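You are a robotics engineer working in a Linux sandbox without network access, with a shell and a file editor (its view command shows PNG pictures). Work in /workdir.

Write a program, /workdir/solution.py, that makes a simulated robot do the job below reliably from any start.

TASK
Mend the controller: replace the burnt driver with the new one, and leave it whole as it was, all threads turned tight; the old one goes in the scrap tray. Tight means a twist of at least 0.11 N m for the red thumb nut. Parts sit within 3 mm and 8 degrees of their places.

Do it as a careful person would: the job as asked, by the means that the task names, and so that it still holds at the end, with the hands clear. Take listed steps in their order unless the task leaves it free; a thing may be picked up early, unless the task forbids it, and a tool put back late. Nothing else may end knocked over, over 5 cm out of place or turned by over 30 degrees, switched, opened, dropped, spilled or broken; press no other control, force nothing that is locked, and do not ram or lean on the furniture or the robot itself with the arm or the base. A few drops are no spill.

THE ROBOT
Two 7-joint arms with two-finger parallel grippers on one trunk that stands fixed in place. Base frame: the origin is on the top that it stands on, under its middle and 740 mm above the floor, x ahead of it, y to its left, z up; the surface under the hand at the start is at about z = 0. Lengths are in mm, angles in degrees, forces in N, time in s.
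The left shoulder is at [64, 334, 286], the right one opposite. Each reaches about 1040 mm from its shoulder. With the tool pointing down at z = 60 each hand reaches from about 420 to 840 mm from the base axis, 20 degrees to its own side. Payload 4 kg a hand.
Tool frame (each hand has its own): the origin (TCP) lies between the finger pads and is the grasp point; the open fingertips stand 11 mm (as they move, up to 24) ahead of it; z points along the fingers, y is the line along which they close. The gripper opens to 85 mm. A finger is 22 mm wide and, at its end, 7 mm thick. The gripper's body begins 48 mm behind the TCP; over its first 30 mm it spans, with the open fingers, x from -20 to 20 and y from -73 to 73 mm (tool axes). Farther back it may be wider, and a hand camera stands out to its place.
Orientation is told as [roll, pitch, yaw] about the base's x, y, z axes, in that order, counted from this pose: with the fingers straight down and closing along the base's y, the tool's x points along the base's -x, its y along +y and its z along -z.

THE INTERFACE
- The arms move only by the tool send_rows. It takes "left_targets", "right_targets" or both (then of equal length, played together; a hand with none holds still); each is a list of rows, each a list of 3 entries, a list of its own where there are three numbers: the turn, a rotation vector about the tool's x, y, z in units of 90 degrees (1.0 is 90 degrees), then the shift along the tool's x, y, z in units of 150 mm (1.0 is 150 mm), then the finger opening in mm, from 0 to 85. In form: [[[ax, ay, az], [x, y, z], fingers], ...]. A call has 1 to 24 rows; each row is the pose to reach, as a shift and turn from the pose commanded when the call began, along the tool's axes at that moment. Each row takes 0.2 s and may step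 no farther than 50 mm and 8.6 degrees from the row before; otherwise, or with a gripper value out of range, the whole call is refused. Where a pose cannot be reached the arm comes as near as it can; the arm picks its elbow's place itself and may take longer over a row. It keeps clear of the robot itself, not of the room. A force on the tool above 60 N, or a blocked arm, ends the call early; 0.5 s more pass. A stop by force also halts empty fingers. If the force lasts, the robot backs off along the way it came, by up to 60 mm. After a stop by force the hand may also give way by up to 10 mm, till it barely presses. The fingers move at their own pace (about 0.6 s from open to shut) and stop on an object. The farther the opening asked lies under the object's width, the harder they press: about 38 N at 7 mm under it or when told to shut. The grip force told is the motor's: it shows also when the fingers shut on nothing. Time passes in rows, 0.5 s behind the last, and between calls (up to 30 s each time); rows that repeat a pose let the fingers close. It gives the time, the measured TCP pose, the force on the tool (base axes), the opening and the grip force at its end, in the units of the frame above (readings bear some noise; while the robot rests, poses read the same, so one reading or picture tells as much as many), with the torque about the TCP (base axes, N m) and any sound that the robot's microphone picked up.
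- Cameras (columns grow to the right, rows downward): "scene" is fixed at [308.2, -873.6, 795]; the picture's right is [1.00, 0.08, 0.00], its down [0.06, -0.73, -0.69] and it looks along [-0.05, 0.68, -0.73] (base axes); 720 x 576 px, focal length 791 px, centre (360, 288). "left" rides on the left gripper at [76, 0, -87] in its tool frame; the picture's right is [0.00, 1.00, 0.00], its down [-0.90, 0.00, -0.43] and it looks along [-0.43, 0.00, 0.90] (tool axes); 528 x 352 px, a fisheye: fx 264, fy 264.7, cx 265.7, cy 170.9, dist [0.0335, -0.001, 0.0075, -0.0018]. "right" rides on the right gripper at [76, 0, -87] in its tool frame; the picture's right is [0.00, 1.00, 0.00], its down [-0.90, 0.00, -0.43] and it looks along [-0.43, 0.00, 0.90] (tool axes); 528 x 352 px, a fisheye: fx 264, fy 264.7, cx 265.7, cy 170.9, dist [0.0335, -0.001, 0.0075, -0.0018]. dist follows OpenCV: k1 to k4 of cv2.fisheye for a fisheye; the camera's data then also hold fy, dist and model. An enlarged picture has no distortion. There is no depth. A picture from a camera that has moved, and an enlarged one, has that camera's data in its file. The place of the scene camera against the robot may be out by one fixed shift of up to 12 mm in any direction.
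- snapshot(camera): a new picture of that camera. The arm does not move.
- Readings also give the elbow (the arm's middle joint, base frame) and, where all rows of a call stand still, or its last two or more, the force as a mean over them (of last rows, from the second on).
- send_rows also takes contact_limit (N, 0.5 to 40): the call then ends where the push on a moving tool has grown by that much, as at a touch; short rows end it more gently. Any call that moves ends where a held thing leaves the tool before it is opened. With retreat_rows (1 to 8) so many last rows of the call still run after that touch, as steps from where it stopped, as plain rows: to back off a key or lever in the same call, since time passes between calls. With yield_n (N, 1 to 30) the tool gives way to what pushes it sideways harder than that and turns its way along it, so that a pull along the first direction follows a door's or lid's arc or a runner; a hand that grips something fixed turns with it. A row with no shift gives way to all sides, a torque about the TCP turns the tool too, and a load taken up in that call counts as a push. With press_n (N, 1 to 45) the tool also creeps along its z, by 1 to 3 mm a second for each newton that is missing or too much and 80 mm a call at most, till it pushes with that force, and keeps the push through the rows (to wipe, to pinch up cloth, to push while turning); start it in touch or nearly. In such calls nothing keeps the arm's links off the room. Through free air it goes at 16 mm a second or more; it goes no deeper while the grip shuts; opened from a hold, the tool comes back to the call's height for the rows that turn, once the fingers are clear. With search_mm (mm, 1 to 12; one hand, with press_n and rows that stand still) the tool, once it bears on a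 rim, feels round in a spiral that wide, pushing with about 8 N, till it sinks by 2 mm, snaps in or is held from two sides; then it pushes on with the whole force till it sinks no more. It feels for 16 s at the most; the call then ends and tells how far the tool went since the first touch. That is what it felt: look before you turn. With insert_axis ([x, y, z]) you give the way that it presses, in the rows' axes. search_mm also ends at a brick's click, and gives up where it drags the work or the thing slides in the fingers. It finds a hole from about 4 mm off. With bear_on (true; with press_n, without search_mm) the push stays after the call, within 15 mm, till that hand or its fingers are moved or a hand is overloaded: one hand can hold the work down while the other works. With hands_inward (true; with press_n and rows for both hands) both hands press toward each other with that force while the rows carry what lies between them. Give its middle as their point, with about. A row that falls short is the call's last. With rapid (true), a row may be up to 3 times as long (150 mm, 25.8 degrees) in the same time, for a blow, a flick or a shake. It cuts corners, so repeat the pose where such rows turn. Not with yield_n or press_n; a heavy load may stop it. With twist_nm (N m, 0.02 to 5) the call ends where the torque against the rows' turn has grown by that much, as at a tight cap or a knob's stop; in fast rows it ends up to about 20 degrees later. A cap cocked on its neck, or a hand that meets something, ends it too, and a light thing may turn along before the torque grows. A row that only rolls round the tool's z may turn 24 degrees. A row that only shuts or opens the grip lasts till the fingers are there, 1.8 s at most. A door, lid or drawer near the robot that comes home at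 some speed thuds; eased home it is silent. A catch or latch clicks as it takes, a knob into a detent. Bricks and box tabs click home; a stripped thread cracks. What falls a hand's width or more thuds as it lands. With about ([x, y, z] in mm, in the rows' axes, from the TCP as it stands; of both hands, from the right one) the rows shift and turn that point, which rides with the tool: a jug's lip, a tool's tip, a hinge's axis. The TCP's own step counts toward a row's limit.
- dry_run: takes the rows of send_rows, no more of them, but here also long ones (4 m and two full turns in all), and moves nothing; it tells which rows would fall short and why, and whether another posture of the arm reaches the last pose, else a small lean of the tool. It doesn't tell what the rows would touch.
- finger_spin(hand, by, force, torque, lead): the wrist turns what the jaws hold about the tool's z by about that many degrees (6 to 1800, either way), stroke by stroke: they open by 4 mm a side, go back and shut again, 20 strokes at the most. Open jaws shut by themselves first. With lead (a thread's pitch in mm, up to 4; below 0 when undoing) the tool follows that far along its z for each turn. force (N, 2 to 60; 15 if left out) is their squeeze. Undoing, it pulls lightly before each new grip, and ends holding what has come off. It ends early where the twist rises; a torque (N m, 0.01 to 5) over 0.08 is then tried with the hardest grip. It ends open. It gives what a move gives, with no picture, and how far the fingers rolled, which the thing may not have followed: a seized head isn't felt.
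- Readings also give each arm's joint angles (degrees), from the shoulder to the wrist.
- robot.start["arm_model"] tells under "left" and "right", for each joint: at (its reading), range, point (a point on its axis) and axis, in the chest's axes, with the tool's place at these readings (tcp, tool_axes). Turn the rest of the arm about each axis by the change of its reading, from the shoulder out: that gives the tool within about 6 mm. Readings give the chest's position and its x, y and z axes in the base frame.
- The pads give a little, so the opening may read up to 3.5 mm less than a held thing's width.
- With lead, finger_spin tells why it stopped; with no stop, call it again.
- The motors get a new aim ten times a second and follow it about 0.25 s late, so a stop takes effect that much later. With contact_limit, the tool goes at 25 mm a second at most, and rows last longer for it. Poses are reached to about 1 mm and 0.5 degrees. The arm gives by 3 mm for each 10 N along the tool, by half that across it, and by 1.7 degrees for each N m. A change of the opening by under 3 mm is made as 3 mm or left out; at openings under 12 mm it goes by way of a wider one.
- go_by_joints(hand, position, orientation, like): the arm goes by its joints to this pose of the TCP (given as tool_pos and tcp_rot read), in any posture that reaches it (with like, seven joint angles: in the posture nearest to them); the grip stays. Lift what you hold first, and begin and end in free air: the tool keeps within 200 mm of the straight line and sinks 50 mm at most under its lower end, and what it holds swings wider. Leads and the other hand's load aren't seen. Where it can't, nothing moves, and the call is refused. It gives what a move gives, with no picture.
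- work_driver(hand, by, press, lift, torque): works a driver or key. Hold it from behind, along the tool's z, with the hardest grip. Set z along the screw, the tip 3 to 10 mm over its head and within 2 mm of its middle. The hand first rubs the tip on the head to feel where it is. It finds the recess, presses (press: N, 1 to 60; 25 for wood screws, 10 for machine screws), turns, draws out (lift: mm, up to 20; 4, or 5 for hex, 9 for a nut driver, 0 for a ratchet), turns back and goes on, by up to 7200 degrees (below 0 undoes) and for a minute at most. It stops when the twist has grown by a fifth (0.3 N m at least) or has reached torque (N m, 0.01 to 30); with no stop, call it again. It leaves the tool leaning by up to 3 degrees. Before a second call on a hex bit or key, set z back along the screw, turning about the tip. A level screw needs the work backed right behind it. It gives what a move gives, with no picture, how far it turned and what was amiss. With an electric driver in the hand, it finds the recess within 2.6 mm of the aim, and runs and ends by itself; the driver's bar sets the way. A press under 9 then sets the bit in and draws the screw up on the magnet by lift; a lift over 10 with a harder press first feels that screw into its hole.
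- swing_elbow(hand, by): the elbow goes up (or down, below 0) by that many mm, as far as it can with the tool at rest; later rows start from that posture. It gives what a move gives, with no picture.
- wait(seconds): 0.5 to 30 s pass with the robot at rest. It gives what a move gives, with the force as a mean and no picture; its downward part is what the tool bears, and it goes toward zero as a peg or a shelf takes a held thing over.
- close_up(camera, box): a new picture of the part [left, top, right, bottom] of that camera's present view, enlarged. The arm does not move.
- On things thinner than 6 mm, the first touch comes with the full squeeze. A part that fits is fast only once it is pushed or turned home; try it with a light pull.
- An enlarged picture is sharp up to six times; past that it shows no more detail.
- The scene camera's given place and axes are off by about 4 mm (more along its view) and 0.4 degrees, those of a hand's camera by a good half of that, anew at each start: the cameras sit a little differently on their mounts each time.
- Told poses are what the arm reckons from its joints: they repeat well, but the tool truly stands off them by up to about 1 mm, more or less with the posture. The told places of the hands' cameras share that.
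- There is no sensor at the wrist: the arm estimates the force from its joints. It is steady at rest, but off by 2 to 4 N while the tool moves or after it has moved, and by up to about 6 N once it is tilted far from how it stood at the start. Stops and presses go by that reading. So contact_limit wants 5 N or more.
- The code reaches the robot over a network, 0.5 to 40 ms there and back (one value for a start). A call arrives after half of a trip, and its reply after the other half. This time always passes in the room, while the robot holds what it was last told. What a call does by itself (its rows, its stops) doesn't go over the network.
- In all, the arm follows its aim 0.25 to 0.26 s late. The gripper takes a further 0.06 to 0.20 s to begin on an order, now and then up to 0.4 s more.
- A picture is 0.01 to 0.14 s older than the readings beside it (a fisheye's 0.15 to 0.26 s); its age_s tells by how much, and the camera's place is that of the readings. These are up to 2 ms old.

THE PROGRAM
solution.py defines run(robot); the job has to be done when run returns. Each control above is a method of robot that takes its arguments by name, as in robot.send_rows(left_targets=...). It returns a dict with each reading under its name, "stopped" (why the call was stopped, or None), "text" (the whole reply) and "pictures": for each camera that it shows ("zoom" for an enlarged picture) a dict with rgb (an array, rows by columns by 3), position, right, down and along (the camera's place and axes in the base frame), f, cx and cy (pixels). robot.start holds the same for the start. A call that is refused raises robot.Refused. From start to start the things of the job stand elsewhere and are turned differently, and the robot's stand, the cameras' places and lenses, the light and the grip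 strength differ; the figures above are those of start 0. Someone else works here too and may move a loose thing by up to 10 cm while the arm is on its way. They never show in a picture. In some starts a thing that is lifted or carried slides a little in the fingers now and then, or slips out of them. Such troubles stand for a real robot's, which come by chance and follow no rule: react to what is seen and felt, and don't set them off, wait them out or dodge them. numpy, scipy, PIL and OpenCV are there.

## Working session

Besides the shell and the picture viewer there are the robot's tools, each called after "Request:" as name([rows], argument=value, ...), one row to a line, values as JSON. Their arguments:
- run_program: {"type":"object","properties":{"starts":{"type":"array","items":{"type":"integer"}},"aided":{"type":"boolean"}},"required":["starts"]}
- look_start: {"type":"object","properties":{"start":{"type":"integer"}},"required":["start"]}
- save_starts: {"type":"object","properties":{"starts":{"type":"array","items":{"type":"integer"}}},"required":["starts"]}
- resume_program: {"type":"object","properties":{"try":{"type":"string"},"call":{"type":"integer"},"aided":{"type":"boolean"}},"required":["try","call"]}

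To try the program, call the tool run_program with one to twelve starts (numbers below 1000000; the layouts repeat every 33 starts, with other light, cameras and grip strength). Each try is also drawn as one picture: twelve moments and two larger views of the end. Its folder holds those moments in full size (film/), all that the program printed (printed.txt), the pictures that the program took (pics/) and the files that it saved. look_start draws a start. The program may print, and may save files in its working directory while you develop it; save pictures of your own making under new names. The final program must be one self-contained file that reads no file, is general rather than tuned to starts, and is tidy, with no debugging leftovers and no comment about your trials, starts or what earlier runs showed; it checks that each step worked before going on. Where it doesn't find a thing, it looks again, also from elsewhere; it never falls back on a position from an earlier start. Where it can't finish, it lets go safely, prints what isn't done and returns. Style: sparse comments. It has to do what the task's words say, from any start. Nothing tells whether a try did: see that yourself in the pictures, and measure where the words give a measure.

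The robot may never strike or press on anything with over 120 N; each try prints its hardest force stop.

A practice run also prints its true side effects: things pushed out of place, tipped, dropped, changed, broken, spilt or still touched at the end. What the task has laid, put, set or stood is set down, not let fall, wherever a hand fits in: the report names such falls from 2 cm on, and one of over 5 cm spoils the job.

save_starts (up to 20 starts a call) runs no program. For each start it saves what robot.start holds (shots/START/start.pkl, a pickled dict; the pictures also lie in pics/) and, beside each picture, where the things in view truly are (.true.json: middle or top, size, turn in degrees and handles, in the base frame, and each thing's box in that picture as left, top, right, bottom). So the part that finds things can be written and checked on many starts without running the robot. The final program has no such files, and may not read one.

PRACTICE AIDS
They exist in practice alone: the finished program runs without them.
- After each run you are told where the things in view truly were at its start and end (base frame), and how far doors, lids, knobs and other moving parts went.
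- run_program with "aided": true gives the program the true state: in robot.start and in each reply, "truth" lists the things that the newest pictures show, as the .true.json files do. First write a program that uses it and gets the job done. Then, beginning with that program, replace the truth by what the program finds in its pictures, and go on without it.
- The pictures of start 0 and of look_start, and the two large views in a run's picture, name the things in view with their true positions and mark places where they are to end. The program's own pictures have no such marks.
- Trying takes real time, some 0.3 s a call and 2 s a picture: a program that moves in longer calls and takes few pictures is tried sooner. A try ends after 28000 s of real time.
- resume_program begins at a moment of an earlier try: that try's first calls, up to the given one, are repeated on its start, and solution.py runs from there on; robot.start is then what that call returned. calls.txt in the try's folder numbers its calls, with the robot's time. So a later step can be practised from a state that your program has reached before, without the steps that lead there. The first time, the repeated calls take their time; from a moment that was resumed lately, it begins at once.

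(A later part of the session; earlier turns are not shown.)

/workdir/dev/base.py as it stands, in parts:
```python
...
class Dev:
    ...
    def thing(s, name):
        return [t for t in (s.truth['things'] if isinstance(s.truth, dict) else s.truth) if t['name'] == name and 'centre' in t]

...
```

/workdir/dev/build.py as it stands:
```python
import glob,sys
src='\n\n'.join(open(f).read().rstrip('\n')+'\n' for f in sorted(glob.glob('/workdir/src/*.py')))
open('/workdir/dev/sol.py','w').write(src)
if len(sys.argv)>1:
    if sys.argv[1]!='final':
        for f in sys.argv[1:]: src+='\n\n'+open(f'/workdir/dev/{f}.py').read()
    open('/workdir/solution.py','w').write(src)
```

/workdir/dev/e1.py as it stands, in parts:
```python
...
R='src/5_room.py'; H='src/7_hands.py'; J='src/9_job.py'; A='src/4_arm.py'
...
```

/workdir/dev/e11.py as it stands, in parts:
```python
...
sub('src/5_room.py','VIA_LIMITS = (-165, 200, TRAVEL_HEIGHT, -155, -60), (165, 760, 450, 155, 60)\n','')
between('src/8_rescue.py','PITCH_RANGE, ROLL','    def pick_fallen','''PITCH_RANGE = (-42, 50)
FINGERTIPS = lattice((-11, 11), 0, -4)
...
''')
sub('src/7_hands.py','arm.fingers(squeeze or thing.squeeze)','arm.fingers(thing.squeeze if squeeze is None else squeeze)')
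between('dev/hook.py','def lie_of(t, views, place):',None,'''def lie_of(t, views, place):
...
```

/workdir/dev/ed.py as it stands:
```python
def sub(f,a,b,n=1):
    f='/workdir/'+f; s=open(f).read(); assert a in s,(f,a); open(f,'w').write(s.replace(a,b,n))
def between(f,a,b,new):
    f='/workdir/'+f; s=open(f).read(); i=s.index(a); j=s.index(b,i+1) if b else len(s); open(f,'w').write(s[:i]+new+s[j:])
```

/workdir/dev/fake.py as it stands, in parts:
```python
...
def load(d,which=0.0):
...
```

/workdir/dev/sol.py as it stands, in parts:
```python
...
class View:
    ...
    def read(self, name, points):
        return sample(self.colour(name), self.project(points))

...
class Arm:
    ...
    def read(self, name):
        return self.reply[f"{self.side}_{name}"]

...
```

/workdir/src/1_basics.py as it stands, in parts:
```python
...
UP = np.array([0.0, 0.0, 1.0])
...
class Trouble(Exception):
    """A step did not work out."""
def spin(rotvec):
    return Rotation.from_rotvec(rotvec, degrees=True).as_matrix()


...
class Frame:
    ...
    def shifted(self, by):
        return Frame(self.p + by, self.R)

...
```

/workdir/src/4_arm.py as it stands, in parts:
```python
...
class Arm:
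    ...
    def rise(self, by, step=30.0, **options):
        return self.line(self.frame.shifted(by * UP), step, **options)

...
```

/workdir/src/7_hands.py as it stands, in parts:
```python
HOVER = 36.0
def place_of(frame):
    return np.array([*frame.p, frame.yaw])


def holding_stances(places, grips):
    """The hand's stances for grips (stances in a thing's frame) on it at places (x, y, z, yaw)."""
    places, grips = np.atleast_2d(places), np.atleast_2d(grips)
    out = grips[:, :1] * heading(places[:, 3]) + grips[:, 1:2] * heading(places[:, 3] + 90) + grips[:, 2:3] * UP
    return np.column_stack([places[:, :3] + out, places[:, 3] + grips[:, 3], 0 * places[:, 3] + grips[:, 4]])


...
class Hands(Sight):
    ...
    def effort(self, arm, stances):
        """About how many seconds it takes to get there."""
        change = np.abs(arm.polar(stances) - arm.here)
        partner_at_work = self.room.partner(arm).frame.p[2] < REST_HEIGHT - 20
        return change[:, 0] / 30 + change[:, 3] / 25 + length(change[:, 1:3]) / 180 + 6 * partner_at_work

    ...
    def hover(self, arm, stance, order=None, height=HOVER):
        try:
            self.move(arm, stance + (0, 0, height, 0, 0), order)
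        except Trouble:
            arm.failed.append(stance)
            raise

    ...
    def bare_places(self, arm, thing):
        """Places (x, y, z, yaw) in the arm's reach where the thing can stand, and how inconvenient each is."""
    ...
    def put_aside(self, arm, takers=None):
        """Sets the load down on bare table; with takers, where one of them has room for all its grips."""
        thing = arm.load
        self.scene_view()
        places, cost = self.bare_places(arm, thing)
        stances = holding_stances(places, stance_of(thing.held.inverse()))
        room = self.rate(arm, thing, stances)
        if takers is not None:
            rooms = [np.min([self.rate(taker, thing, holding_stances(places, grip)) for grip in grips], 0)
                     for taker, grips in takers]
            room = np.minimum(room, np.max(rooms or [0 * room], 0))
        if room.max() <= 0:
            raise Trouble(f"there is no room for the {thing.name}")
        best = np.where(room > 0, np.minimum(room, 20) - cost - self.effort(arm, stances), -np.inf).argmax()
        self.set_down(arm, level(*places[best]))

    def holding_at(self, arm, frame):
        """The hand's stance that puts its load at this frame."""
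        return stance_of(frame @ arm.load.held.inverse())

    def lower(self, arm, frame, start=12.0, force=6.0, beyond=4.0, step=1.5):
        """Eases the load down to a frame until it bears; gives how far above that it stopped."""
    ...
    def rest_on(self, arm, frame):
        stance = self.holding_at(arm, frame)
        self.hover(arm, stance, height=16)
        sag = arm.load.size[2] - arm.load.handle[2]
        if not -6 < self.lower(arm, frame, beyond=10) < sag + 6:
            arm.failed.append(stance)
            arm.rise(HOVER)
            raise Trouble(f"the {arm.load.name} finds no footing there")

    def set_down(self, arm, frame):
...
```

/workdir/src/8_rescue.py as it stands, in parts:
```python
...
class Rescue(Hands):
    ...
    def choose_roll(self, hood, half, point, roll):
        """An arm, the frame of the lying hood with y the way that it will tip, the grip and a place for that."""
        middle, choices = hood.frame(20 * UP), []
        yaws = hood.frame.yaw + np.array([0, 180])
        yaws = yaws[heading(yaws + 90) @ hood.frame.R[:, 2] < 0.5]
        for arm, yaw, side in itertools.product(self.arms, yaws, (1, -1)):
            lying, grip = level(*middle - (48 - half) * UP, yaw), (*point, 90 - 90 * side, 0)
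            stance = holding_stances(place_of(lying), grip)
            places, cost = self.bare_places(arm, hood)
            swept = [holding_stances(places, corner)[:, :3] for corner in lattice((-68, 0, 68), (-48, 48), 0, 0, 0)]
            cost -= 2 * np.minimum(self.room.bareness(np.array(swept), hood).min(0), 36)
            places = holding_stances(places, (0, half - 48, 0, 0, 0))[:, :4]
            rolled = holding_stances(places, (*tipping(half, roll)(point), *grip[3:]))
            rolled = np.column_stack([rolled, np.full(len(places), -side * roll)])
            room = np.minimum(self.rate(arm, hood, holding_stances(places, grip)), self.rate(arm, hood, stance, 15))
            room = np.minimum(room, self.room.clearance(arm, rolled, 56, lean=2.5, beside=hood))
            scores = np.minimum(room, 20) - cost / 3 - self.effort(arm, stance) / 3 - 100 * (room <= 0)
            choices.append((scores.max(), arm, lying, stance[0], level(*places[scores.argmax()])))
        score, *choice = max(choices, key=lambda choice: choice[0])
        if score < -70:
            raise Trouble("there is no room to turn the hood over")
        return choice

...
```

```bash
cd /workdir; cat src/3_models.py src/6_sight.py; cat dev/hooddrops.py
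```

```text
def on_leaflet(marks):
    return np.array([(x, -94 + 0.53 * z, z) for x, z, *_ in marks], float)


# Patterns, for finding things from afar: points, their colour and their weight.
LEAFLET_PATTERN = [
    (on_leaflet([(-164, 89), (-107, 71), (-83, 115), (-33, 97), (32, 76), (90, 61), (177, 61)]), "red", 1.5),
    (on_leaflet([(-21, 200), (-1, 195), (19, 190)]), "purple", 0.5),
    (on_leaflet([(-160, 160), (-130, 145), (-100, 150), (134, 61), (100, 35), (170, 35), (25, 35)]), "pale", -1),
    (on_leaflet(lattice(np.linspace(-198, 198, 8), (15, 135, 215), 0)), "pale", 2),
    (lattice(np.linspace(-200, 200, 7), -108, 0), "table", 1),
]
HOOD_TOP = lattice((-64, -40, -26, 26, 40, 64), (-22, 22), 40)
FAN = np.vstack([drum(0, 0, 40, 13, 6), drum(0, 0, 40, 5, 3)])
HOOD_PATTERN = [
    (HOOD_TOP, "pale", 2), (drum(0, 0, 40, 24, 8), "pale", 1), (FAN, "dark", 2),
    (np.vstack([lattice((-50, 50), (-50, 50), 0), lattice((-90, 90), (-15, 15), 0)]), "pale", -1),
]
HOOD_BULK = lattice((-60, -45, -30, 0, 30, 45, 60), (-15, 0, 15), 42)
HOOD_FRINGE = np.vstack([lattice((-50, 0, 50), (-50, -36, 36, 50), 34), lattice((-90, -76, 76, 90), (-15, 15), 34)])
FALLEN_HOOD_PATTERN = [
    (HOOD_BULK, "plain", 1.5), (HOOD_BULK[HOOD_BULK[:, 0] != 0], "pale", 1),
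    (HOOD_FRINGE, "pale", -1.3), (HOOD_FRINGE, "table", 0.7),
]
TERMINALS = lattice((-39, -32, -25, -7, 0, 7, 25, 32, 39), (33, 39), 24)
CLOSED_PATTERN = [
    (np.vstack([drum(x, 0, 66, 5, 3) for x in (-STUD_X, STUD_X)]), "red", 2),
    (HOOD_TOP + HOOD_SEAT * UP, "pale", 2), (FAN + HOOD_SEAT * UP, "dark", 1),
    (lattice((-72, -58, 58, 72), (-37, 37), 12), "dark", 1),
]
HOODED_PATTERN = CLOSED_PATTERN[1:]
OPEN_PATTERN = [
    (TERMINALS, "green", 1), (TERMINALS * (1, -1, 1), "green", -1),
    (lattice(SOCKETS_X, (-1, 7), 36), "purple", 1), (lattice((-66, 66), 0, 36), "purple", -1),
    (np.vstack([lattice((-70, 70), (-33, 0, 33), 16), lattice((-40, 0, 40), -34, 16)]), "dark", 1),
    (np.vstack([lattice((-92, 92), (-30, 30), 8), lattice((-60, 0, 60), (-56, 56), 8)]), "dark", -1),
]
STUD_GAP_PATTERN = [(r * heading(np.arange(70, 291, 11)), "light", weight) for r, weight in ((2.85, -1), (4.2, 1))]
TRAY_PATTERN = [
    (np.vstack([lattice((-50, 0, 50), (-38, 0, 38), 26), lattice((-45, 45), (-33, 33), 4)]), "red", 1),
    (np.vstack([lattice((-63, 63), (-30, 0, 30), (0, 28)), lattice((-40, 0, 40), (-51, 51), (0, 28))]), "red", -1),
]


def slab(x, y, zs, corner):
    return np.vstack([lattice((corner - x, x - corner), (-y, y), zs), lattice((-x, x), (corner - y, y - corner), zs)])


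# Outlines, for measuring things from near: convex parts and the colour that ends at their edge.
KNURL, HUB = (drum(0, 0, (4.2, 13.4), 10.45), "red"), (drum(0, 0, (0.2, 4.2), 6.5), "red")
NUT_FACE = np.stack([drum(0, 0, 13.4, radius) for radius in np.arange(4.5, 8.6, 0.5)], 1)
HOOD_PARTS = [(drum(0, 0, 41.3, 17.25, 32), "shade"), (slab(68.1, 28, (0, 40), 3), "any")]
HOLLOW_PARTS = [(lattice((-65.6, 65.6), (-25.5, 25.5), 0), "shade")]
HOLE_PARTS = [(drum(x, 0, 40, 2.8), "shade") for x in (-STUD_X, STUD_X)]
BASE_PARTS = [(lattice((x - 11, x + 11), (31.1, 40.9), (16, 27)), "green") for x in SOCKETS_X]
BASE_PARTS += [(lattice((-61, 61), (-21.5, 21.5), 21.8), "blue"), (slab(78, 42, (0, 15.5), 5), "shade")]
DRIVER_BOARD = lattice((-10.5, 10.5), (-13, 13), (8.4, 9.8))
HEAT_SINK = lattice((-7, 7), (-4.45, 9.45), (9.8, 22))
TRIMMER = drum(0, -9.35, (9.8, 14.2), 2.9, 16)
HEADERS = [(lattice((x - 1.3, x + 1.3), (-10.2, 10.2), (PIN_LENGTH, 8.4)), "dark") for x in (-7.6, 7.6)]


def driver_parts(colour, eye):
    parts = [(HEAT_SINK, colour), (DRIVER_BOARD, colour)]
    parts.insert(2 if eye[2] < 10 else 0 if eye[1] < -4 else 1, (TRIMMER, "yellow"))
    return HEADERS + parts if eye[2] < 30 else parts


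def board_parts(filled):
    """The open controller, with drivers in the sockets at these x."""
    drivers = [(part + (x, 0, DRIVER_SEAT), None) for x in filled for part in (HEAT_SINK, DRIVER_BOARD, TRIMMER)]
    sockets = [(lattice((x - 12, x + 12), (-14, 14), (21, 30)), None) for x in SOCKETS_X]
    studs = [(drum(x, 0, (21, 66), 3, 8), None) for x in (-STUD_X, STUD_X)]
    dots = [(drum(x, -18, 21.8, 2.5, 16), "yellow") for x in SOCKETS_X]
    return drivers + sockets + studs + dots + BASE_PARTS


def finger_parts(opening):
    """Both fingertips as the hand's camera sees them, in the hand's frame."""
    parts = [(lattice(-10.25, (1.75, 6.85), (-1.2, 33)), "light"),
             (lattice((-10.25, 12), (-2, 20), (32, 60)), None),
             (lattice((-10.25, 9.1), (-0.15, 6.85), (-1.2, 34)), "shade"),
             (np.vstack([lattice(-10.25, (4, 10.5), 7.85), lattice(-10.25, (4, 12.35), (12.5, 34))]), "shade")]
    return [((points + (0, opening / 2, 0)) * (1, side, 1), colour) for side in (-1, 1) for points, colour in parts]


class Thing:
    """Something on the table: where it was last seen, how to find it and how to hold it."""

    pattern = colour = None
    period, likeness = 360, 0.6
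    handle, grip_yaws, opening, squeeze = (0, 0, 0), (0, 180), 85, 0
    balls = np.zeros((0, 4))
    footprint = [(0, 40)]
    # How it may lie after a fall: on the table, and on top of something.
    tips = leans = ()
    yaws, grip_axes = range(0, 360, 20), range(0, 360, 90)

    def __init__(self, name, size):
        self.name, self.size = name, np.array(size, float)
        self.frame = self.held = None
        self.middle = 0.6 * self.size * UP
        self.astray, self.decoys = False, []

    @property
    def fitted(self):
        """Whether it sits on the controller."""
        return self.frame is not None and self.held is None and not self.astray and self.frame.p[2] > 8

    def box(self, margin=0.0):
        x, y, z = self.size / (2, 2, 1) + margin
        return lattice((-x, x), (-y, y), (-margin, z))

    def covers(self, points, margin=0.0):
        return (np.abs(self.frame.inverse()(points)[..., :2]) < self.size[:2] / 2 + margin).all(-1)

    def parts(self, eye):
        return []

    def parts_in(self, view, frame):
        return self.parts(frame.inverse()(view.camera.p))

    def evidence(self, view, frame):
        """How much the picture, apart from its edges, speaks for the thing lying at that frame."""
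        canvas = np.zeros_like(view.clear)
        for points, colour in self.parts_in(view, frame)[::-1]:
            cv2.fillConvexPoly(canvas, view.outline(frame(points)).astype(np.int32), float(colour == self.colour))
        return (canvas * (2 * view.colour(self.colour) - 1)).sum() / view.scale(frame.p) ** 2 / 300

    @property
    def corners(self):
        return np.vstack([points for points, _ in self.parts(-UP)] + [(0, 0, 0)])


class Tray(Thing):
    pattern, colour, period = TRAY_PATTERN, "red", 180

    def __init__(self):
        super().__init__("scrap tray", (110, 85, 28))


class Controller(Thing):
    def __init__(self):
        super().__init__("controller", (156, 84, 66))
        self.pattern, self.filled = CLOSED_PATTERN, list(SOCKETS_X)

    def parts(self, eye):
        if self.pattern is OPEN_PATTERN:
            return board_parts(self.filled)
        return [(points + HOOD_SEAT * UP, colour) for points, colour in HOOD_PARTS]


class Hood(Thing):
    period = 180
    handle, opening, squeeze = (0, 0, 22), 78, 50
    balls = np.array([(x, 0, 0, 37) for x in (-48, 0, 48)], float)
    footprint = [(-45, 46), (0, 52), (45, 46)]
    tips, yaws, grip_axes = lattice((0, -90, 90, 180), 0, 0), (0, -6, 6), (90, 270)
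    leans = lattice((0, -25, 25, -55, 55, -100, 100, -165, 165), (0, -18, 18), 0)

    def __init__(self):
        super().__init__("hood", (136, 56, 40))

    @property
    def pattern(self):
        return FALLEN_HOOD_PATTERN if self.astray else HOOD_PATTERN

    def parts(self, eye):
        if eye[2] < 55:
            return HOLLOW_PARTS * int(eye[2] < -30) + HOOD_PARTS[1:]
        return HOOD_PARTS if self.fitted else HOLE_PARTS + HOOD_PARTS

    def evidence(self, view, frame):
        """The fan and the vents show as stripes on the faces that look toward the camera."""
        eye, score = frame.inverse()(view.camera.p), 0
        for y, z, normal in ((5, 40, UP), (28, 24, (0, 1, 0)), (-28, 24, (0, -1, 0))):
            if (eye - (0, y, z)) @ normal > 0.3 * length(eye):
                line = view.read("light", frame(lattice(np.linspace(-30, 30, 50), y, z)))
                score += ramp(np.abs(np.diff(line)).mean(), 0.04, 0.1) - 0.6
        return score


class Nut(Thing):
    colour, period, likeness = "red", 0, 0.8
    handle, grip_yaws, opening, squeeze = (0, 0, 6.5), range(0, 360, 15), 36, 16
    tips = leans = lattice((0, 41, 90, 180), 0, 0)
    grip_axes = range(0, 360, 10)

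    def __init__(self, stud_x):
        super().__init__("thumb nut", (21, 21, 13))
        self.stud_x = stud_x

    def parts(self, eye):
        return [KNURL, HUB] if self.astray else [KNURL]

    def evidence(self, view, frame):
        """Its upper face is plain, while the lower one shows the hub."""
        uneven = np.median(view.read("light", frame(NUT_FACE)).std(1))
        return super().evidence(view, frame) + (frame.tilt < 20) * (1 - 2 * ramp(uneven, 0.01, 0.035))


class Driver(Thing):
    handle, opening, squeeze = (0, 2.5, 19), 28, 8
    tips = leans = np.vstack([lattice((0, -64, 64, -106, 133, 180), 0, 0), lattice(0, (-71, 71, -106, 106), 0)])

    def __init__(self, name, colour):
        super().__init__(name, (21, 26, 22))
        self.colour = colour

    def parts(self, eye):
        return driver_parts(self.colour, eye)
class Sight:
    """Finds things: roughly from afar, and exactly from near with a hand's camera."""

    def __init__(self, robot):
        self.robot = robot
        self.arms = [Arm(robot, "left"), Arm(robot, "right")]
        self.controller, self.hood, self.tray = Controller(), Hood(), Tray()
        self.nuts = [Nut(-STUD_X), Nut(STUD_X)]
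        self.spare, self.burnt = Driver("new driver", "purple"), Driver("burnt driver", "dark")
        self.things = [self.controller, self.hood, self.tray, self.spare, self.burnt, *self.nuts]
        self.room = Room(self.arms, self.things)
        self.scene_shift = np.zeros(3)

    def scene_view(self):
        view = View(self.robot.snapshot(camera="scene")["pictures"]["scene"])
        view.camera = view.camera.shifted(self.scene_shift)
        self.room.mask_robot(view).balance()
        self.room.note(view)
        return view

    def hand_view(self, arm):
        view = self.room.mask_robot(arm.picture(), arm)
        if arm.load:
            view.hide((arm.frame @ arm.load.held)(arm.load.box(4)))
        view.balance()
        arm.cast = view.cast
        self.room.note(view)
        return view

    def calibrate(self, arm):
        """Places a hand's camera by where it sees the finger pads, if they stand out well enough."""
        parts = finger_parts(arm.fingers(22))
        view = arm.picture(arm.frame(lattice(-11, (-23, 23), (-4, 31))), border=14)
        view.clear[:] = 1
        fits = [fit(view, parts, arm.frame @ Frame(start), (3, 3, 4, 0, 0, 0), (2.5, 1.5, 1, 0.6, 0.4))
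                for start in lattice((-2.5, 2.5), (-3, 0, 3), 0)]
        frame, share = max(fits, key=lambda result: result[1])
        if share > arm.trust:
            arm.mount, arm.trust = frame.inverse() @ view.camera, share

    def lookalikes(self, thing):
        """What else might be taken for the thing, as convex bodies."""
        bodies = [frame(thing.box(5)) for frame in thing.decoys]
        if self.room.leaflet and thing.pattern is not CLOSED_PATTERN:
            bodies.append(self.room.leaflet(LEAFLET_FACE))
        for other in self.things:
            if thing.colour and other.colour == thing.colour and other is not thing and other.frame and not other.held:
                bodies.append(other.frame(other.box(2)))
        if isinstance(thing, Driver) and self.controller.pattern is OPEN_PATTERN:
            sockets = SOCKETS_X if thing is self.burnt else self.controller.filled
            bodies += [self.controller.frame(thing.box(3) + (x, 0, DRIVER_SEAT)) for x in sockets]
        return bodies

    def spot(self, thing, views, span, least=0.5):
        """The thing's rough frame within span of its last place, or None."""
        last, others = thing.frame or level(150, 0), self.lookalikes(thing)
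        if thing.pattern:
            turn = thing.period / 2 if span > 40 else 16
            views = [(self.room.mask_fixtures(view) if thing.astray else view).without(others) for view in views]
            found, score = match(views, thing.pattern, last.p, span, last.yaw + np.arange(-turn, turn + 1, 8))
            if thing.pattern is not OPEN_PATTERN:
                found = level(*found.p, last.yaw + wrap(found.yaw - last.yaw, 180))
            return found if score > least and self.room.on_table(found.p, -30) else None
        places = []
        for view in views:
            for place, area in blobs(view, thing.colour, last.p[2] + thing.middle[2]):
                pixel = tuple(view.project(place))
                sized = (90 if thing.astray else 130) < area < 900
                if sized and length(place[:2] - last.p[:2]) < span and self.room.on_table(place):
                    if all(cv2.pointPolygonTest(view.outline(body), pixel, False) < 0 for body in others):
                        places.append(level(*place[:2], last.p[2], last.yaw))
            if places:
                return min(places, key=lambda frame: apart(frame, last))
        return None

    def measure(self, thing, arm, doubt=15, either_way=False):
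        """Measures a thing that stands near its last place; tells whether it does."""
        view = arm.picture(thing.frame(thing.box() * (1, 1, 0.9) + np.sign(thing.box()) * (doubt, doubt, 0)))
        if arm.load:
            view.hide((arm.frame @ arm.load.held)(arm.load.box(2)))
        guesses = [thing.frame]
        if rough := self.spot(thing, [view], 40, least=0.2):
            turned = [rough @ level(0, 0, 0, turn) for turn in range(0, 360, 20)]
            guesses += turned if isinstance(thing, Driver) else round_about(rough, 4)
        if either_way:
            guesses += [guess @ level(0, 0, 0, 180) for guess in guesses]
        freedom = (5, 5, 1.5, 0.3, 0.3, 10) if thing.pattern else (5, 5, 0.05, 0, 0, 10)
        frame, share = best_fit(view, thing, guesses, freedom)
        if share > thing.likeness:
            thing.frame = level(*frame.p[:2], thing.frame.p[2], frame.yaw if thing.period else thing.frame.yaw)
        return share > thing.likeness

    def measure_held(self, arm, resting_at=None, view=None):
        """Measures how the load sits in the fingers; tells whether that could be seen.

        One picture hardly shows depth, so either the load rests at a known height or it may only have sagged.
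        """
        thing = arm.load
        guess, freedom = arm.frame @ thing.held, (0.5, 0.4, 4, 0.3, 1.5, 1)
        if resting_at is not None:
            guess, freedom = guess.shifted((resting_at - guess.p[2]) * UP), (3, 1, 0.05, 0.3, 0.5, 1)
        if thing is self.hood:
            freedom = (3, 1, 4, 0.5, 4, 1)
        view = view or arm.picture(guess(thing.box(6)))
        frame, share = fit(view, thing.parts_in(view, guess), guess,
                           np.kron(np.eye(2), arm.frame.R) * freedom, (6, 4, 2.5, 1.5, 0.8, 0.6))
        if share > 0.55:
            thing.held = arm.frame.inverse() @ frame
        return share > 0.55

    def find_stud(self, arm, seat):
        """A stud hardly shows against the hood, but the dark gap round it does."""
        view = arm.picture(seat(lattice((-15, 15), (-15, 15), 0)))
        hole, score = sweep([view], STUD_GAP_PATTERN, seat.p, 6, 0.2, [arm.frame.yaw])
        return hole.p if score > 0.3 else seat.p

    def measure_both(self, arm, points, resting_at=None):
        """Measures the load and the controller in one picture, so that the arm's own errors drop out."""
        controller, view = self.controller, arm.picture(points)
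        self.measure_held(arm, resting_at, view)
        view.hide((arm.frame @ arm.load.held)(arm.load.box(1.5)))
        frame, share = best_fit(view, controller, round_about(controller.frame, 4),
                                (2, 2, 0.3, 0, 0, 0.7), (2.5, 1.5, 0.8, 0.6), enough=0.6)
        if share > 0.25:
            controller.frame = level(*frame.p[:2], 0, frame.yaw)
def _steps(s):
    rng = np.random.default_rng(int(abs(s.arms[0].frame.p[0]) * 10) + 1); hood = s.hood
    def drop():
        s.controller.pattern = HOODED_PATTERN if hood.fitted else OPEN_PATTERN
        if hood.fitted:
            arm = s.grip_hood(); s.lift(arm); over = True
        else:
            over = True
            arm = s.fetch(hood, dict.fromkeys(s.arms, place_of(s.hood_seat())) if over else None)
            if over: s.hover(arm, s.holding_at(arm, s.hood_seat()), height=72)
        arm.rise(110 - arm.frame.p[2] if over else rng.uniform(50, 80))
        st = arm.stance
        if over: arm.line(arm.frame @ level(*rng.normal(size=2) * 14, 0, rng.normal() * 10))
        else:
            rolls = np.array([-1, 1]) * rng.uniform(40, 55); room = s.room.clearance(arm, np.array([np.r_[st, r] for r in rolls]), 85)
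            if room.max() > 5: arm.line(arm.frame @ Frame((0, 0, 0), spin((rolls[room.argmax()], 0, 0))))
        log('PRINT drop', over); arm.fingers(85); arm.send([arm.frame] * 3); arm.rise(30); arm.line(arm.frame_at(st + (0, 0, 30, 0, 0)))
        try: s.check_hold(arm)
        except Trouble: pass
    return [('survey', s.survey)] + [('off', lambda: s.unscrew(s.nuts[0])), ('off', lambda: s.unscrew(s.nuts[1]))] + [('drop', drop)] * 4 + [('end', lambda: 0)]
Job.steps = _steps
```

```bash
cd /workdir; cat > /tmp/e.py <<'EOF'
import sys; sys.path.insert(0,'dev')
from ed import *
sub('src/7_hands.py','''        stance = self.holding_at(arm, frame)
        self.hover(arm, stance, height=16)
        sag = arm.load.size[2] - arm.load.handle[2]
        if not -6 < self.lower(arm, frame, beyond=10) < sag + 6:
            arm.failed.append(stance)
            arm.rise(HOVER)
            raise Trouble(f"the {arm.load.name} finds no footing there")
''','''        thing, stance = arm.load, self.holding_at(arm, frame)
        self.hover(arm, stance, height=16)
        sag, beyond = thing.size[2] - thing.handle[2], 22 if thing.astray else 10
        if not 4 - beyond < self.lower(arm, frame, beyond=beyond) < sag + 6:
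            arm.failed.append(stance)
            arm.rise(HOVER)
            raise Trouble(f"the {thing.name} finds no footing there")
''')
sub('src/7_hands.py','''        best = np.where(room > 0, np.minimum(room, 20) - cost - self.effort(arm, stances), -np.inf).argmax()
''','''        cost += (1 + 10 * len(arm.failed)) * self.effort(arm, stances)
        best = np.where(room > 0, np.minimum(room, 20) - cost, -np.inf).argmax()
''')
sub('src/8_rescue.py','''        middle, choices = hood.frame(20 * UP), []
''','''        middle, choices = hood.frame(20 * UP), []
        lean = spin(np.degrees(np.cross(UP, max([*hood.frame.R.T, *-hood.frame.R.T], key=lambda axis: axis[2]))))
''')
sub('src/8_rescue.py','''            stance = holding_stances(place_of(lying), grip)
            places, cost = self.bare_places(arm, hood)
''','''            lying = lying.shifted((lean - np.eye(3)) @ (lying(point) - middle))
            stance = holding_stances(place_of(lying), grip)
            places, cost = self.bare_places(arm, hood)
''')
EOF
python3 /tmp/e.py; cat src/1_basics.py src/4_arm.py; cat dev/t63.out
```

```text
"""Mend the controller: open it, swap the burnt driver for the new one, close it again.

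Lengths are in mm, angles in degrees. A hand's frame has its origin between the
fingertips and its z pointing back up the fingers; a part's has it under its middle.
"""
import copy
import contextlib
import itertools
import time

import cv2
import numpy as np
from scipy.spatial.transform import Rotation

UP = np.array([0.0, 0.0, 1.0])
TOOL_AXES = np.diag([-1.0, 1.0, -1.0])
TCP = np.array([0.0, 0.0, 20.0])

# The controller, with its front toward -y.
STUD_X = 56.0
SOCKETS_X = (-32.0, 0.0, 32.0)
HOOD_SEAT, DRIVER_SEAT, NUT_SEAT = 16.0, 23.0, 56.0
THREAD_PITCH, THREAD_LENGTH, PIN_LENGTH = 0.8, 4.7, 5.8
TIGHT = 0.11


class Trouble(Exception):
    """A step did not work out."""


def spin(rotvec):
    return Rotation.from_rotvec(rotvec, degrees=True).as_matrix()


def rotvec_of(matrix):
    return Rotation.from_matrix(matrix).as_rotvec(degrees=True)


def wrap(angle, period=360):
    return (angle + period / 2) % period - period / 2


def length(v):
    return np.linalg.norm(v, axis=-1)


def bearing(v):
    return np.degrees(np.arctan2(v[..., 1], v[..., 0]))


def heading(angle):
    a = np.radians(angle)
    return np.stack([np.cos(a), np.sin(a), 0 * a], -1)


def ramp(value, low, high):
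    return np.clip((value - low) / (high - low), 0, 1)


def lattice(*axes):
    return np.array(list(itertools.product(*map(np.atleast_1d, axes))), float)


def drum(x, y, zs, radius, n=24):
    ring = radius * heading(np.arange(n) * 360 / n)
    return np.vstack([ring + (x, y, z) for z in np.atleast_1d(zs)])


class Frame:
    """A place and orientation; calling it maps its own points outward."""

    def __init__(self, p, R=np.eye(3)):
        self.p, self.R = np.array(p, float), np.array(R, float)

    def __call__(self, points):
        return np.asarray(points, float) @ self.R.T + self.p

    def __matmul__(self, other):
        return Frame(self(other.p), self.R @ other.R)

    def inverse(self):
        return Frame(-self.p @ self.R, self.R.T)

    def shifted(self, by):
        return Frame(self.p + by, self.R)

    @property
    def yaw(self):
        return float(bearing(self.R[:, 0]))

    @property
    def tilt(self):
        return float(np.degrees(np.arccos(np.clip(self.R[2, 2], -1, 1))))


def level(x, y, z=0.0, yaw=0.0):
    return Frame((x, y, z), spin(yaw * UP))


def apart(a, b):
    return float(length(a.p[:2] - b.p[:2]))
UPPER_ARM, FOREARM, WRIST = 420.8, 314.4, 329.5
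NEAREST, FARTHEST = 246.5, 731.0
PICTURE_AGE = 0.26


def hand_balls(opening):
    """Spheres (x, y, z, radius) that cover a hand, in its frame."""
    half = opening / 2
    pairs = [(0, half + 5, 7, 12), (0, half + 10, 28, 14), (0, half + 16, 55, 18), (0, 42, 82, 24), (-55, 25, 185, 32)]
    middle = [(0, 0, 95, 38), (-82, 0, 114, 26), (52, 0, 117, 26)] + [(0, 0, z, 45) for z in range(135, 340, 48)]
    return np.array(middle + pairs + [(x, -y, z, r) for x, y, z, r in pairs], float)


def hand_blocks(opening):
    """Convex pieces of a hand that its own camera looks past."""
    half, tip = opening / 2, 20 - np.interp(opening, (0, 15, 30, 60, 85), (23.7, 24.2, 23.5, 18.6, 10.9))
    side = [lattice((-11.7, 11.7), (half - 0.3, half + 7.5), (tip - 0.7, tip + 38)),
            lattice((-12, 12), (half + 5, half + 17), (tip + 7, tip + 40)),
            np.vstack([lattice((-19, 19), (half - 1, half + 24), tip + 36), lattice((-19, 19), (5, 45 + half), 70)])]
    return side + [block * (1, -1, 1) for block in side] + [lattice((-25, 25), (-45, 45), (66, 100))]


def chain(a, b, radius, n):
    t = np.linspace(0, 1, n)[:, None]
    points = np.asarray(a, float)[..., None, :] * (1 - t) + np.asarray(b, float)[..., None, :] * t
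    return np.concatenate([points, np.full((*points.shape[:-1], 1), radius)], -1)


class Arm:
    """One arm with its hand and camera. A stance is (x, y, z, yaw, pitch) of the hand, and may add a roll."""

    def __init__(self, robot, side):
        self.robot, self.side, self.reply = robot, side, robot.start
        chest = Frame(robot.start["chest position"], np.transpose(robot.start["chest axes"]))
        model = robot.start["arm_model"][side]
        joints, self.sense = chest(model["point"]), np.sign(model["axis"][0][2])
        self.shoulder = np.array([*joints[0, :2], joints[1, 2]])
        self.foot = chain(self.shoulder * (1, 1, 0.05), self.shoulder + 35 * UP, 53, 10)
        self.frame = self.measured()
        self.order = min(self.read("opening"), 85.0)
        self.load = None
        self.lens = View(robot.start["pictures"][side])
        self.mount = self.frame.inverse() @ self.lens.camera
        self.mount.R = spin(rotvec_of(self.mount.R))
        self.trust, self.cast = 0.74, 0.0
        self.failed = []

    def read(self, name):
        return self.reply[f"{self.side}_{name}"]

    def measured(self):
        R = Rotation.from_euler("xyz", self.read("tcp_rot"), degrees=True).as_matrix()
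        return Frame(np.array(self.read("tool_pos")) - R @ TCP, R)

    @property
    def stance(self):
        return stance_of(self.frame)

    @property
    def needs_calibrating(self):
        return self.trust < 0.8 and not self.load

    @property
    def joints(self):
        """The joint angles, with the first and last counted like the bearing and the twist."""
        return self.sense * np.array(self.read("joint angles"))

    @property
    def here(self):
        """The polar stance; near half a turn of twist, only the last joint tells which way round that is."""
        polar = self.polar(self.stance)
        if abs(polar[3]) > 150:
            polar[3] = self.joints[6] + wrap(polar[3] - self.joints[6])
        return polar

    def posture(self, stances):
        """Hand axes, leaning a little where the reach needs it, and that lean."""
        R = Rotation.from_euler("ZYX"[:stances.shape[1] - 3], stances[:, 3:], degrees=True).as_matrix()
        wrist = stances[:, :3] + WRIST * R[:, :, 2] - self.shoulder
        radius = length(wrist[:, :2])
        low, high = (np.sqrt(np.maximum(r ** 2 - wrist[:, 2] ** 2, 0)) for r in (NEAREST, FARTHEST))
        lean = np.degrees((np.clip(radius, np.maximum(low, 170), high) - radius) / WRIST)
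        return spin(heading(bearing(wrist) + 90) * lean[:, None]) @ R, np.abs(lean)

    def frame_at(self, stance):
        return Frame(stance[:3], self.posture(np.array([stance], float))[0][0])

    def radius(self, points):
        return length(points[..., :2] - self.shoulder[:2])

    def polar(self, stances):
        """(bearing, radius, z, twist of the wrist, pitch) about the arm's foot."""
        turn = bearing(stances[..., :2] - self.shoulder[:2])
        twist = wrap(stances[..., 3] - turn - 180)
        return np.stack([turn, self.radius(stances), stances[..., 2], twist, stances[..., 4]], -1)

    def unpolar(self, polars):
        turn, radius, z, twist, pitch = polars.T
        place = self.shoulder + radius[:, None] * heading(turn)
        return np.stack([place[:, 0], place[:, 1], z, turn + twist + 180, pitch], -1)

    def has_failed(self, stances):
        """How often the hand has had trouble at about these stances."""
        return sum((length(stances[:, :2] - one[:2]) < 20) & (np.abs(wrap(stances[:, 3] - one[3])) < 40)
                   for one in self.failed)

    def elbow_circle(self, wrists):
        span = np.clip(length(wrists - self.shoulder), 150, UPPER_ARM + FOREARM - 1)[..., None]
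        axis = (wrists - self.shoulder) / length(wrists - self.shoulder)[..., None]
        out = (UPPER_ARM ** 2 - FOREARM ** 2 + span ** 2) / (2 * span)
        aside = heading(bearing(axis) + 90) * np.sqrt(UPPER_ARM ** 2 - out ** 2)
        return self.shoulder + out * axis, np.cross(axis, aside), aside

    def joint_room(self, stances):
        """How far the joints stay from their limits, and the wrist from flipping over, with the elbow up."""
        R = self.posture(stances)[0]
        wrists = stances[:, :3] + WRIST * R[:, :, 2]
        middle, top, aside = self.elbow_circle(wrists)
        forearm = (middle + top - wrists) / FOREARM
        hinge = np.cross(forearm, R[:, :, 2])
        bend = np.degrees(np.arctan2(length(hinge), (forearm * R[:, :, 2]).sum(1)))
        downward = np.degrees((hinge * aside).sum(1) / length(aside)) - 0.4 * length(stances[:, 4:])
        twist = wrap(bearing(np.einsum("ni,nij->nj", hinge, R)) + 90)
        swivel = bearing(wrists - self.shoulder)
        return np.min([168 - np.abs(swivel), 115 - bend, 163 - np.abs(twist), downward], 0)

    def link_balls(self, wrists, elbows):
        return np.concatenate([chain(self.shoulder, elbows, 58, 7)[..., 2:, :], chain(elbows, wrists, 52, 6)], -2)

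    def balls_at(self, stances, opening, load=None, swing=25.0):
        """For each stance, spheres that cover the hand with its load, the links, and these as the elbow swings."""
        R = self.posture(stances)[0]
        own = hand_balls(opening) if load is None else np.vstack([hand_balls(opening), load.balls])
        hand = np.tile(own, (len(R), 1, 1))
        hand[..., :3] = stances[:, None, :3] + np.einsum("nij,mj->nmi", R, own[:, :3])
        wrists = stances[:, :3] + WRIST * R[:, :, 2]
        middle, top, aside = self.elbow_circle(wrists)
        angle = np.radians(swing).reshape(-1, 1)
        swung = [self.link_balls(wrists, middle + top * np.cos(a) + aside * np.sin(a)) for a in (angle, -angle)]
        return hand, self.link_balls(wrists, middle + top), np.concatenate([hand] + swung, 1)

    def balls(self):
        """Spheres that cover the arm as it stands."""
        hand = hand_balls(self.read("opening"))
        hand[:, :3] = self.frame(hand[:, :3])
        elbow = np.array(self.read("elbow"))
        return np.vstack([hand, chain(self.shoulder, elbow, 58, 9), chain(elbow, self.frame(WRIST * UP), 52, 7)])

    def elbow_aside(self):
        """How far the elbow has swung out of the upright plane, as an angle and a distance."""
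        middle, top, aside = self.elbow_circle(self.frame(WRIST * UP))
        out = np.array(self.read("elbow")) - middle
        return abs(np.degrees(np.arctan2(out @ aside, out @ top))), abs(out @ aside) / length(aside)

    def raise_elbow(self, beyond=22):
        for _ in range(2):
            angle, distance = self.elbow_aside()
            if angle < beyond or distance < 40:
                return
            try:
                self.reply = self.robot.swing_elbow(hand=self.side, by=250)
            except self.robot.Refused:
                return

    def is_wound(self):
        """Whether the shoulder or the wrist has drifted half round; with a load, only if a limit is near."""
        drift = max(abs(self.joints[0] - self.here[0]), abs(self.joints[4]) - 30)
        return drift > 90 and (not self.load or np.abs(self.joints[::2]).max() > 150)

    def go_upright(self, stance):
        """Goes by the joints to a stance that has the upper arm about upright and the forearm level."""
        turn, _, _, twist, _ = self.sense * self.polar(stance)
        self.reply = self.robot.go_by_joints(hand=self.side, position=(stance[:3] + TCP).tolist(),
                                             orientation=[0, 0, float(wrap(stance[3]))],
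                                             like=[float(turn), 6, 0, 84, 0, 90, float(twist)])
        self.frame = self.measured()

    def send(self, frames, orders=None, **options):
        """Plays one row for each frame; gives why the call stopped early, if it did."""
        orders = orders or [self.order] * len(frames)
        tool = Frame(self.frame(TCP), self.frame.R @ TOOL_AXES).inverse()
        rows = [[(rotvec_of(tool.R @ f.R @ TOOL_AXES) / 90).tolist(), (tool(f(TCP)) / 150).tolist(), float(order)]
                for f, order in zip(frames, orders)]
        self.reply = self.robot.send_rows(**{f"{self.side}_targets": rows}, **options)
        self.order = orders[-1]
        stopped, reached = self.reply["stopped"], self.measured()
        fell_short = length(reached.p - frames[-1].p) > 3 + 0.7 * length(self.read("wrist_force"))
        self.frame = reached if stopped or fell_short or "press_n" in options else frames[-1]
        return stopped

    def settle(self, gain=0.5):
        """In free air: draws the reckoned pose toward the noisy reading."""
        now = self.measured()
        shift, turn = now.p - self.frame.p, rotvec_of(now.R @ self.frame.R.T)
        if length(shift) > 2 or length(turn) > 1.5:
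            gain = 1.0
        self.frame = Frame(self.frame.p + gain * shift, spin(gain * turn) @ self.frame.R)

    def spaced(self, corners, step=42.0):
        """Frames, at most a row apart, from here through these."""
        frames = []
        for start, end in zip([self.frame] + corners, corners):
            shift, turn = end.p - start.p, rotvec_of(end.R @ start.R.T)
            n = int(np.ceil(max(length(shift) / step, length(turn) / 8.4, 1)))
            frames += [Frame(start.p + shift * t, spin(turn * t) @ start.R) for t in np.arange(1, n + 1) / n]
        return frames

    def line(self, goal, step=30.0, order=None, **options):
        """Goes straight to a frame near by, in one call."""
        frames = self.spaced([goal], max(step, length(goal.p - self.frame.p) / 23.9))
        return self.send(frames, None if order is None else [order] * len(frames), **options)

    def rise(self, by, step=30.0, **options):
        return self.line(self.frame.shifted(by * UP), step, **options)

    def fingers(self, order):
        self.send([self.frame], [order])
        return self.read("opening")

    def grips(self, thing):
        return 1 < self.read("opening") < length(thing.size[1:]) + 1 and self.read("finger_force") > 5

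    def picture(self, points=None, border=8):
        """The whole view, or the part of it round these points enlarged."""
        time.sleep(PICTURE_AGE)
        camera = self.frame @ self.mount
        if points is None:
            view = View(self.robot.snapshot(camera=self.side)["pictures"][self.side], camera, self.cast)
        else:
            pixels = self.lens.pixels(camera.inverse()(points))
            low, high = pixels.min(0), pixels.max(0)
            half = np.clip((high - low).max() / 2 + border, 44, self.lens.size.min() / 2 - 1)
            middle = np.clip((low + high) / 2, half, self.lens.size - half)
            box = [int(v) for v in (*(middle - half), *(middle + half))]
            view = View(self.robot.close_up(camera=self.side, box=box)["pictures"]["zoom"], camera, self.cast)
        for block in hand_blocks(self.read("opening")):
            view.hide(self.frame(block))
        return view


def stance_of(frame):
    return np.array([*frame.p, bearing(frame.R[:, 1]) - 90, np.degrees(np.arctan2(-frame.R[2, 0], frame.R[2, 2]))])
```

```bash
cd /workdir; cat src/5_room.py
```

```text
TRAVEL_HEIGHT, REST_HEIGHT = 110.0, 370.0
CELL = 6
BALL = np.vstack([drum(0, 0, 0, 1, 10), drum(0, 0, (-0.7, 0.7), 0.7, 8), UP, -UP])
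CAMERA_POST = np.vstack([chain((-10, 0, 115), (-150, 0, 725), 23, 26), chain((-100, 0, 790), (-160, 0, 780), 65, 2),
                         chain((-85, 14, 95), (52, 14, 95), 18, 9), chain((-85, -14, 95), (52, -14, 95), 18, 9),
                         chain((0, 0, 15), (0, 0, 55), 46, 3)])
LEAFLET_FACE = on_leaflet(lattice(np.linspace(-202, 202, 9), np.linspace(20, 280, 6)))


def outside(*depths):
    """Distance from a convex body, given how far beyond each of its faces a point lies."""
    depths = np.stack(depths, -1)
    return length(np.maximum(depths, 0)) + np.minimum(depths.max(-1), 0)


def gap_between(balls, others):
    low, high = balls[..., :3].min((0, 1)) - 200, balls[..., :3].max((0, 1)) + 200
    gap = np.full(len(balls), 200.0)
    for other in others[((others[:, :3] > low) & (others[:, :3] < high)).all(1)]:
        gap = np.minimum(gap, (length(balls[..., :3] - other[:3]) - balls[..., 3]).min(1) - other[3])
    return gap


class Room:
    """What stands round the arms: where the table is bare and where a hand may go."""

    def __init__(self, arms, things):
        self.arms, self.things = arms, things
        self.fixed = np.vstack([CAMERA_POST] + [arm.foot for arm in arms])
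        self.cells = floor_grid((150, 0), 900, CELL)
        self.table, self.bare, self.seen, self.taken = (np.zeros(self.cells.shape[:2], bool) for _ in range(4))
        self.visited = np.vstack([self.fixed] + [arm.balls() for arm in arms])
        self.leaflet = self.walls = self.rim = None
        self.bumps = []
        # Until the leaflet is measured, the arms stay above its top.
        self.lowest = 280
        self.random = np.random.default_rng(0)

    def partner(self, arm):
        return self.arms[arm is self.arms[0]]

    def mask_robot(self, view, viewer=None):
        for ball in np.vstack([self.fixed] + [arm.balls() for arm in self.arms if arm is not viewer]):
            if view.camera.inverse()(ball[:3])[2] > ball[3]:
                view.hide(ball[:3] + ball[3] * BALL)
        return view

    def mask_fixtures(self, view):
        """A copy of the view without what stood beside the work before anything fell, and without the floor."""
        fixtures, view = cv2.dilate((self.taken & ~self.table).astype(np.uint8), np.ones((5, 5))) > 0, view.without([])
        for thing in self.things:
            if thing.frame and not thing.astray:
                fixtures &= ~thing.covers(self.cells, 30)
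        pixels = np.stack(np.meshgrid(*map(np.arange, view.size)), -1) + 0.5
        view.clear[fixtures[self.index(view.at_height(pixels, 0))]] = 0
        return view

    def index(self, points):
        index = np.clip(np.rint((points - self.cells[0, 0]) / CELL).astype(int), 0, len(self.cells) - 1)
        return index[..., 0], index[..., 1]

    def note(self, view):
        """Adds a wide view to the map of the table."""
        vote = votes([view.without([self.leaflet(LEAFLET_FACE)] if self.leaflet else [])], "table", self.cells)
        vote[length(self.cells - view.camera.p) > 3 * view.camera.p[2]] = 0
        self.seen |= vote != 0
        self.table |= cv2.morphologyEx((vote > 0.3).astype(np.uint8), cv2.MORPH_OPEN, np.ones((3, 3))) > 0
        self.bare = self.table & (vote > -0.6)
        self.taken |= (vote < -0.6) & (not any(thing.astray for thing in self.things))
        _, labels, stats, _ = cv2.connectedComponentsWithStats(self.table.astype(np.uint8))
        wide = self.cells[self.table & (stats[labels, cv2.CC_STAT_AREA] > 150)]
        feet = [arm.shoulder for arm in self.arms] + [np.zeros(3)]
        self.rim = cv2.convexHull(np.vstack([wide, *feet])[:, :2].astype(np.float32))[:, 0]
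        self.place_walls()

    def map_anew(self, views):
        self.table[:] = self.taken[:] = False
        for view in views:
            self.note(view)

    def place_walls(self):
        """A wall may stand anywhere behind the leaflet, beyond the table seen so far."""
        angles = np.arange(0, 360, 15) if self.leaflet is None else self.leaflet.yaw + 90 + np.arange(-21, 22, 3)
        normals = heading(angles)
        reached, *bumped = ((balls[:, :3] @ normals.T + balls[:, 3:]).max(0) for balls in (self.visited, *self.bumps))
        seen = np.min([(self.rim @ normals[:, :2].T).max(0)] + [extent - 30 for extent in bumped], 0)
        self.walls = normals, np.maximum(seen, reached + 15)

    def note_bump(self, arm):
        """What an arm meets behind the leaflet is taken for a wall."""
        if self.leaflet and self.leaflet.inverse()(arm.frame.p)[1] > 0:
            self.bumps.append(arm.balls())
            self.place_walls()

    def on_table(self, point, margin=0):
        if self.leaflet and (np.abs(self.leaflet.inverse()(point)[:2]) < (195, 85)).all():
            return False
        return cv2.pointPolygonTest(self.rim, (float(point[0]), float(point[1])), True) > margin

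    def bareness(self, points, mover):
        """How far the table is bare round each point."""
        free = self.bare.copy() if mover.held else self.table | mover.covers(self.cells, 25)
        for thing in self.things:
            if thing is not mover and thing.frame is not None and not thing.fitted:
                free &= ~thing.covers(self.cells, 12)
        return CELL * cv2.distanceTransform(free.astype(np.uint8), cv2.DIST_L2, 5)[self.index(points)]

    def clearance(self, arm, stances, opening, load=None, lean=8.0, swing=25.0, others=False, beside=None, slack=0):
        """The room left round the arm at each stance; below zero it cannot go there."""
        stances = np.atleast_2d(stances)
        hand, links, whole = arm.balls_at(stances, opening, load, swing)
        partner = self.partner(arm)
        points, radii = whole[..., :3], whole[..., 3]
        gaps = [(lean + slack - arm.posture(stances)[1]) * 8, 2 * arm.joint_room(stances),
                gap_between(hand, self.fixed), gap_between(links, CAMERA_POST),
                gap_between(whole, partner.foot) - 15 + slack, (points[..., 2] - radii).min(1) - self.lowest,
                ((self.walls[1] - points @ self.walls[0].T).min(-1) - radii).min(1) - 10]
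        if self.leaflet:
            x, y, z = np.moveaxis(self.leaflet.inverse()(points), -1, 0)
            slant = np.maximum.reduce([(-96 - y + 0.53 * z) / 1.132, (y - 100 + 0.19 * z) / 1.018, z - 268])
            gaps.append((outside(np.abs(x) - 210, slant) - radii).min(1) - 10)
        if others:
            # The robot keeps its elbows clear by itself, so their near misses count for little.
            gap = gap_between(whole, partner.balls()) - 10
            gaps += [np.maximum(gap, gap / 4), gap_between(hand, partner.balls()) - 10]
        for thing in self.things if beside else ():
            if thing is not beside and thing.frame is not None:
                depths = np.abs(thing.frame.inverse()(hand[..., :3]) - thing.size * UP / 2) - thing.size / 2
                gap = (outside(*np.moveaxis(depths, -1, 0)) - hand[..., 3]).min(1) + 3
                gaps.append(np.where(thing.covers(stances[:, :3]), np.inf, gap))
        return np.min(gaps, 0)

    def route(self, arm, goal, opening):
        """Stances, a row apart, that lead round the arm's foot and over the work to the goal."""
        if self.clearance(arm, goal, opening, arm.load, others=True, slack=15) < -8:
            raise Trouble(f"the {arm.side} arm has no room there")
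        first, last = arm.here, arm.polar(goal)
        ends = self.clearance(arm, [arm.stance, goal], opening, arm.load, others=True)
        height = max(TRAVEL_HEIGHT, 85 - arm.load.held.p[2] if arm.load else 0)
        limits = (-165, 200, height, -155, -60), (165, 760, 450, 155, 60)

        def lifted(polar, z=height):
            return np.array([*polar[:2], max(polar[2], z), *polar[3:]])

        def rows(vias):
            corners = [first, lifted(first), *vias, lifted(last), last]
            path = [first[None]]
            for a, b in zip(corners, corners[1:]):
                turn, out, up, twist, pitch = b - a
                travel = length(np.array([np.radians(turn) * max(a[1], b[1]), out, up]))
                n = int(np.ceil(max(travel / 36, np.hypot(turn + twist, pitch) / 7.2, abs(twist) / 11) - 0.01))
                path.append(np.linspace(a, b, n + 1)[1:])
            return arm.unpolar(np.vstack(path))

        def judged(vias):
            """How much room the way lacks in all, and the least that it has."""
            fine = np.repeat(rows(vias), 2, 0)
            room = self.clearance(arm, (fine[1:] + fine[:-1]) / 2, opening, arm.load, others=True)
            count = np.arange(len(room))
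            wanted = np.minimum(12, np.minimum(ends[0] + count, ends[1] + count[::-1])) - 2
            return length(np.maximum(wanted - room, 0)), room.min(), vias

        a, b = lifted(first), lifted(last)
        plans = [np.linspace(a, b, 5)[1:4]] + [np.linspace(lifted(a, z), lifted(b, z), 3) for z in (200, REST_HEIGHT)]
        for mix in itertools.product((0, 1), (0, 1), (0, 1), (0, 0.5, 1), (0.5,)):
            via = a + (b - a) * mix
            plans.append(np.array([(a + via) / 2, via, (via + b) / 2]))
        for z, early, late in itertools.product((200, REST_HEIGHT), (-25, 0, 25), (-25, 0, 25)):
            vias = np.linspace(lifted(a, z), lifted(b, z), 4)
            vias[:, :2] = (a[0] + early, a[1]), (a[0] + early, 230), (b[0] + late, 230), (b[0] + late, b[1])
            plans.append(vias)
        plans.sort(key=lambda vias: len(rows(vias)))
        best = judged(plans.pop(0))
        for count in range(600):
            lack, least, vias = best
            if lack == 0 or count > 200 and least > min(3, ends.min()):
                break
            nudge = self.random.normal(size=(self.random.choice((1, len(vias))), 5)) * (15, 80, 60, 50, 5)
            nudge *= self.random.random() * (self.random.random(nudge.shape) < 0.4) * 2
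            vias = plans.pop(0) if plans else np.clip(vias + nudge, *limits)
            best = min(best, judged(vias), key=lambda result: result[0])
        if best[1] < min(0, ends.min()) - 3:
            raise Trouble(f"the {arm.side} arm has no clear way there")
        return rows(best[2])[1:]

    def lookouts(self, arm, points, normal):
        """Stances from which the hand's camera sees these points of a surface, with the share that each sees."""
        low = max(210, self.lowest + 32)
        polars = self.random.uniform((-150, 200, low, -140, 0), (150, 640, 360, 140, 0), (2500, 5))
        stances = arm.unpolar(polars)
        stances = stances[length(stances[:, None, :2] - points[:, :2]).min(1) < 260][:500]
        if len(stances):
            stances = stances[self.clearance(arm, stances, 85, lean=4) > 25]
        shares = []
        for stance in stances:
            camera = level(*stance[:4]) @ arm.mount
            pixels = arm.lens.pixels(camera.inverse()(points)) / arm.lens.size
            rays, balls = points - camera.p, self.fixed[:, :3] - camera.p
            nearest = rays[:, None] * np.clip(rays @ balls.T / length(rays)[:, None] ** 2, 0, 1)[..., None]
            unblocked = (length(nearest - balls) > self.fixed[:, 3] + 8).all(1)
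            inside = ((pixels > (0.12, 0.05)) & (pixels < (0.88, 0.58))).all(1)
            facing = ramp(-rays @ normal / length(rays), 0.1, 0.55)
            shares.append((unblocked * inside * facing * ramp(length(rays), 1100, 300)).mean())
        return stances, np.array(shares)
```

```bash
cd /workdir; cp dev/sol.py /tmp/sol_before.py; python3 dev/build.py hook hooddrops; python3 -c "import ast;ast.parse(open('solution.py').read())"; sleep 420; cat dev/t63.out
```

```text
(no output)
```

```bash
cd /workdir; sleep 120; cat dev/t63.out; ps aux | grep t63 | head -5
```

```text
agent    13493  0.0  0.0   4320  2644 ?        S    12:42   0:00 grep t63
```

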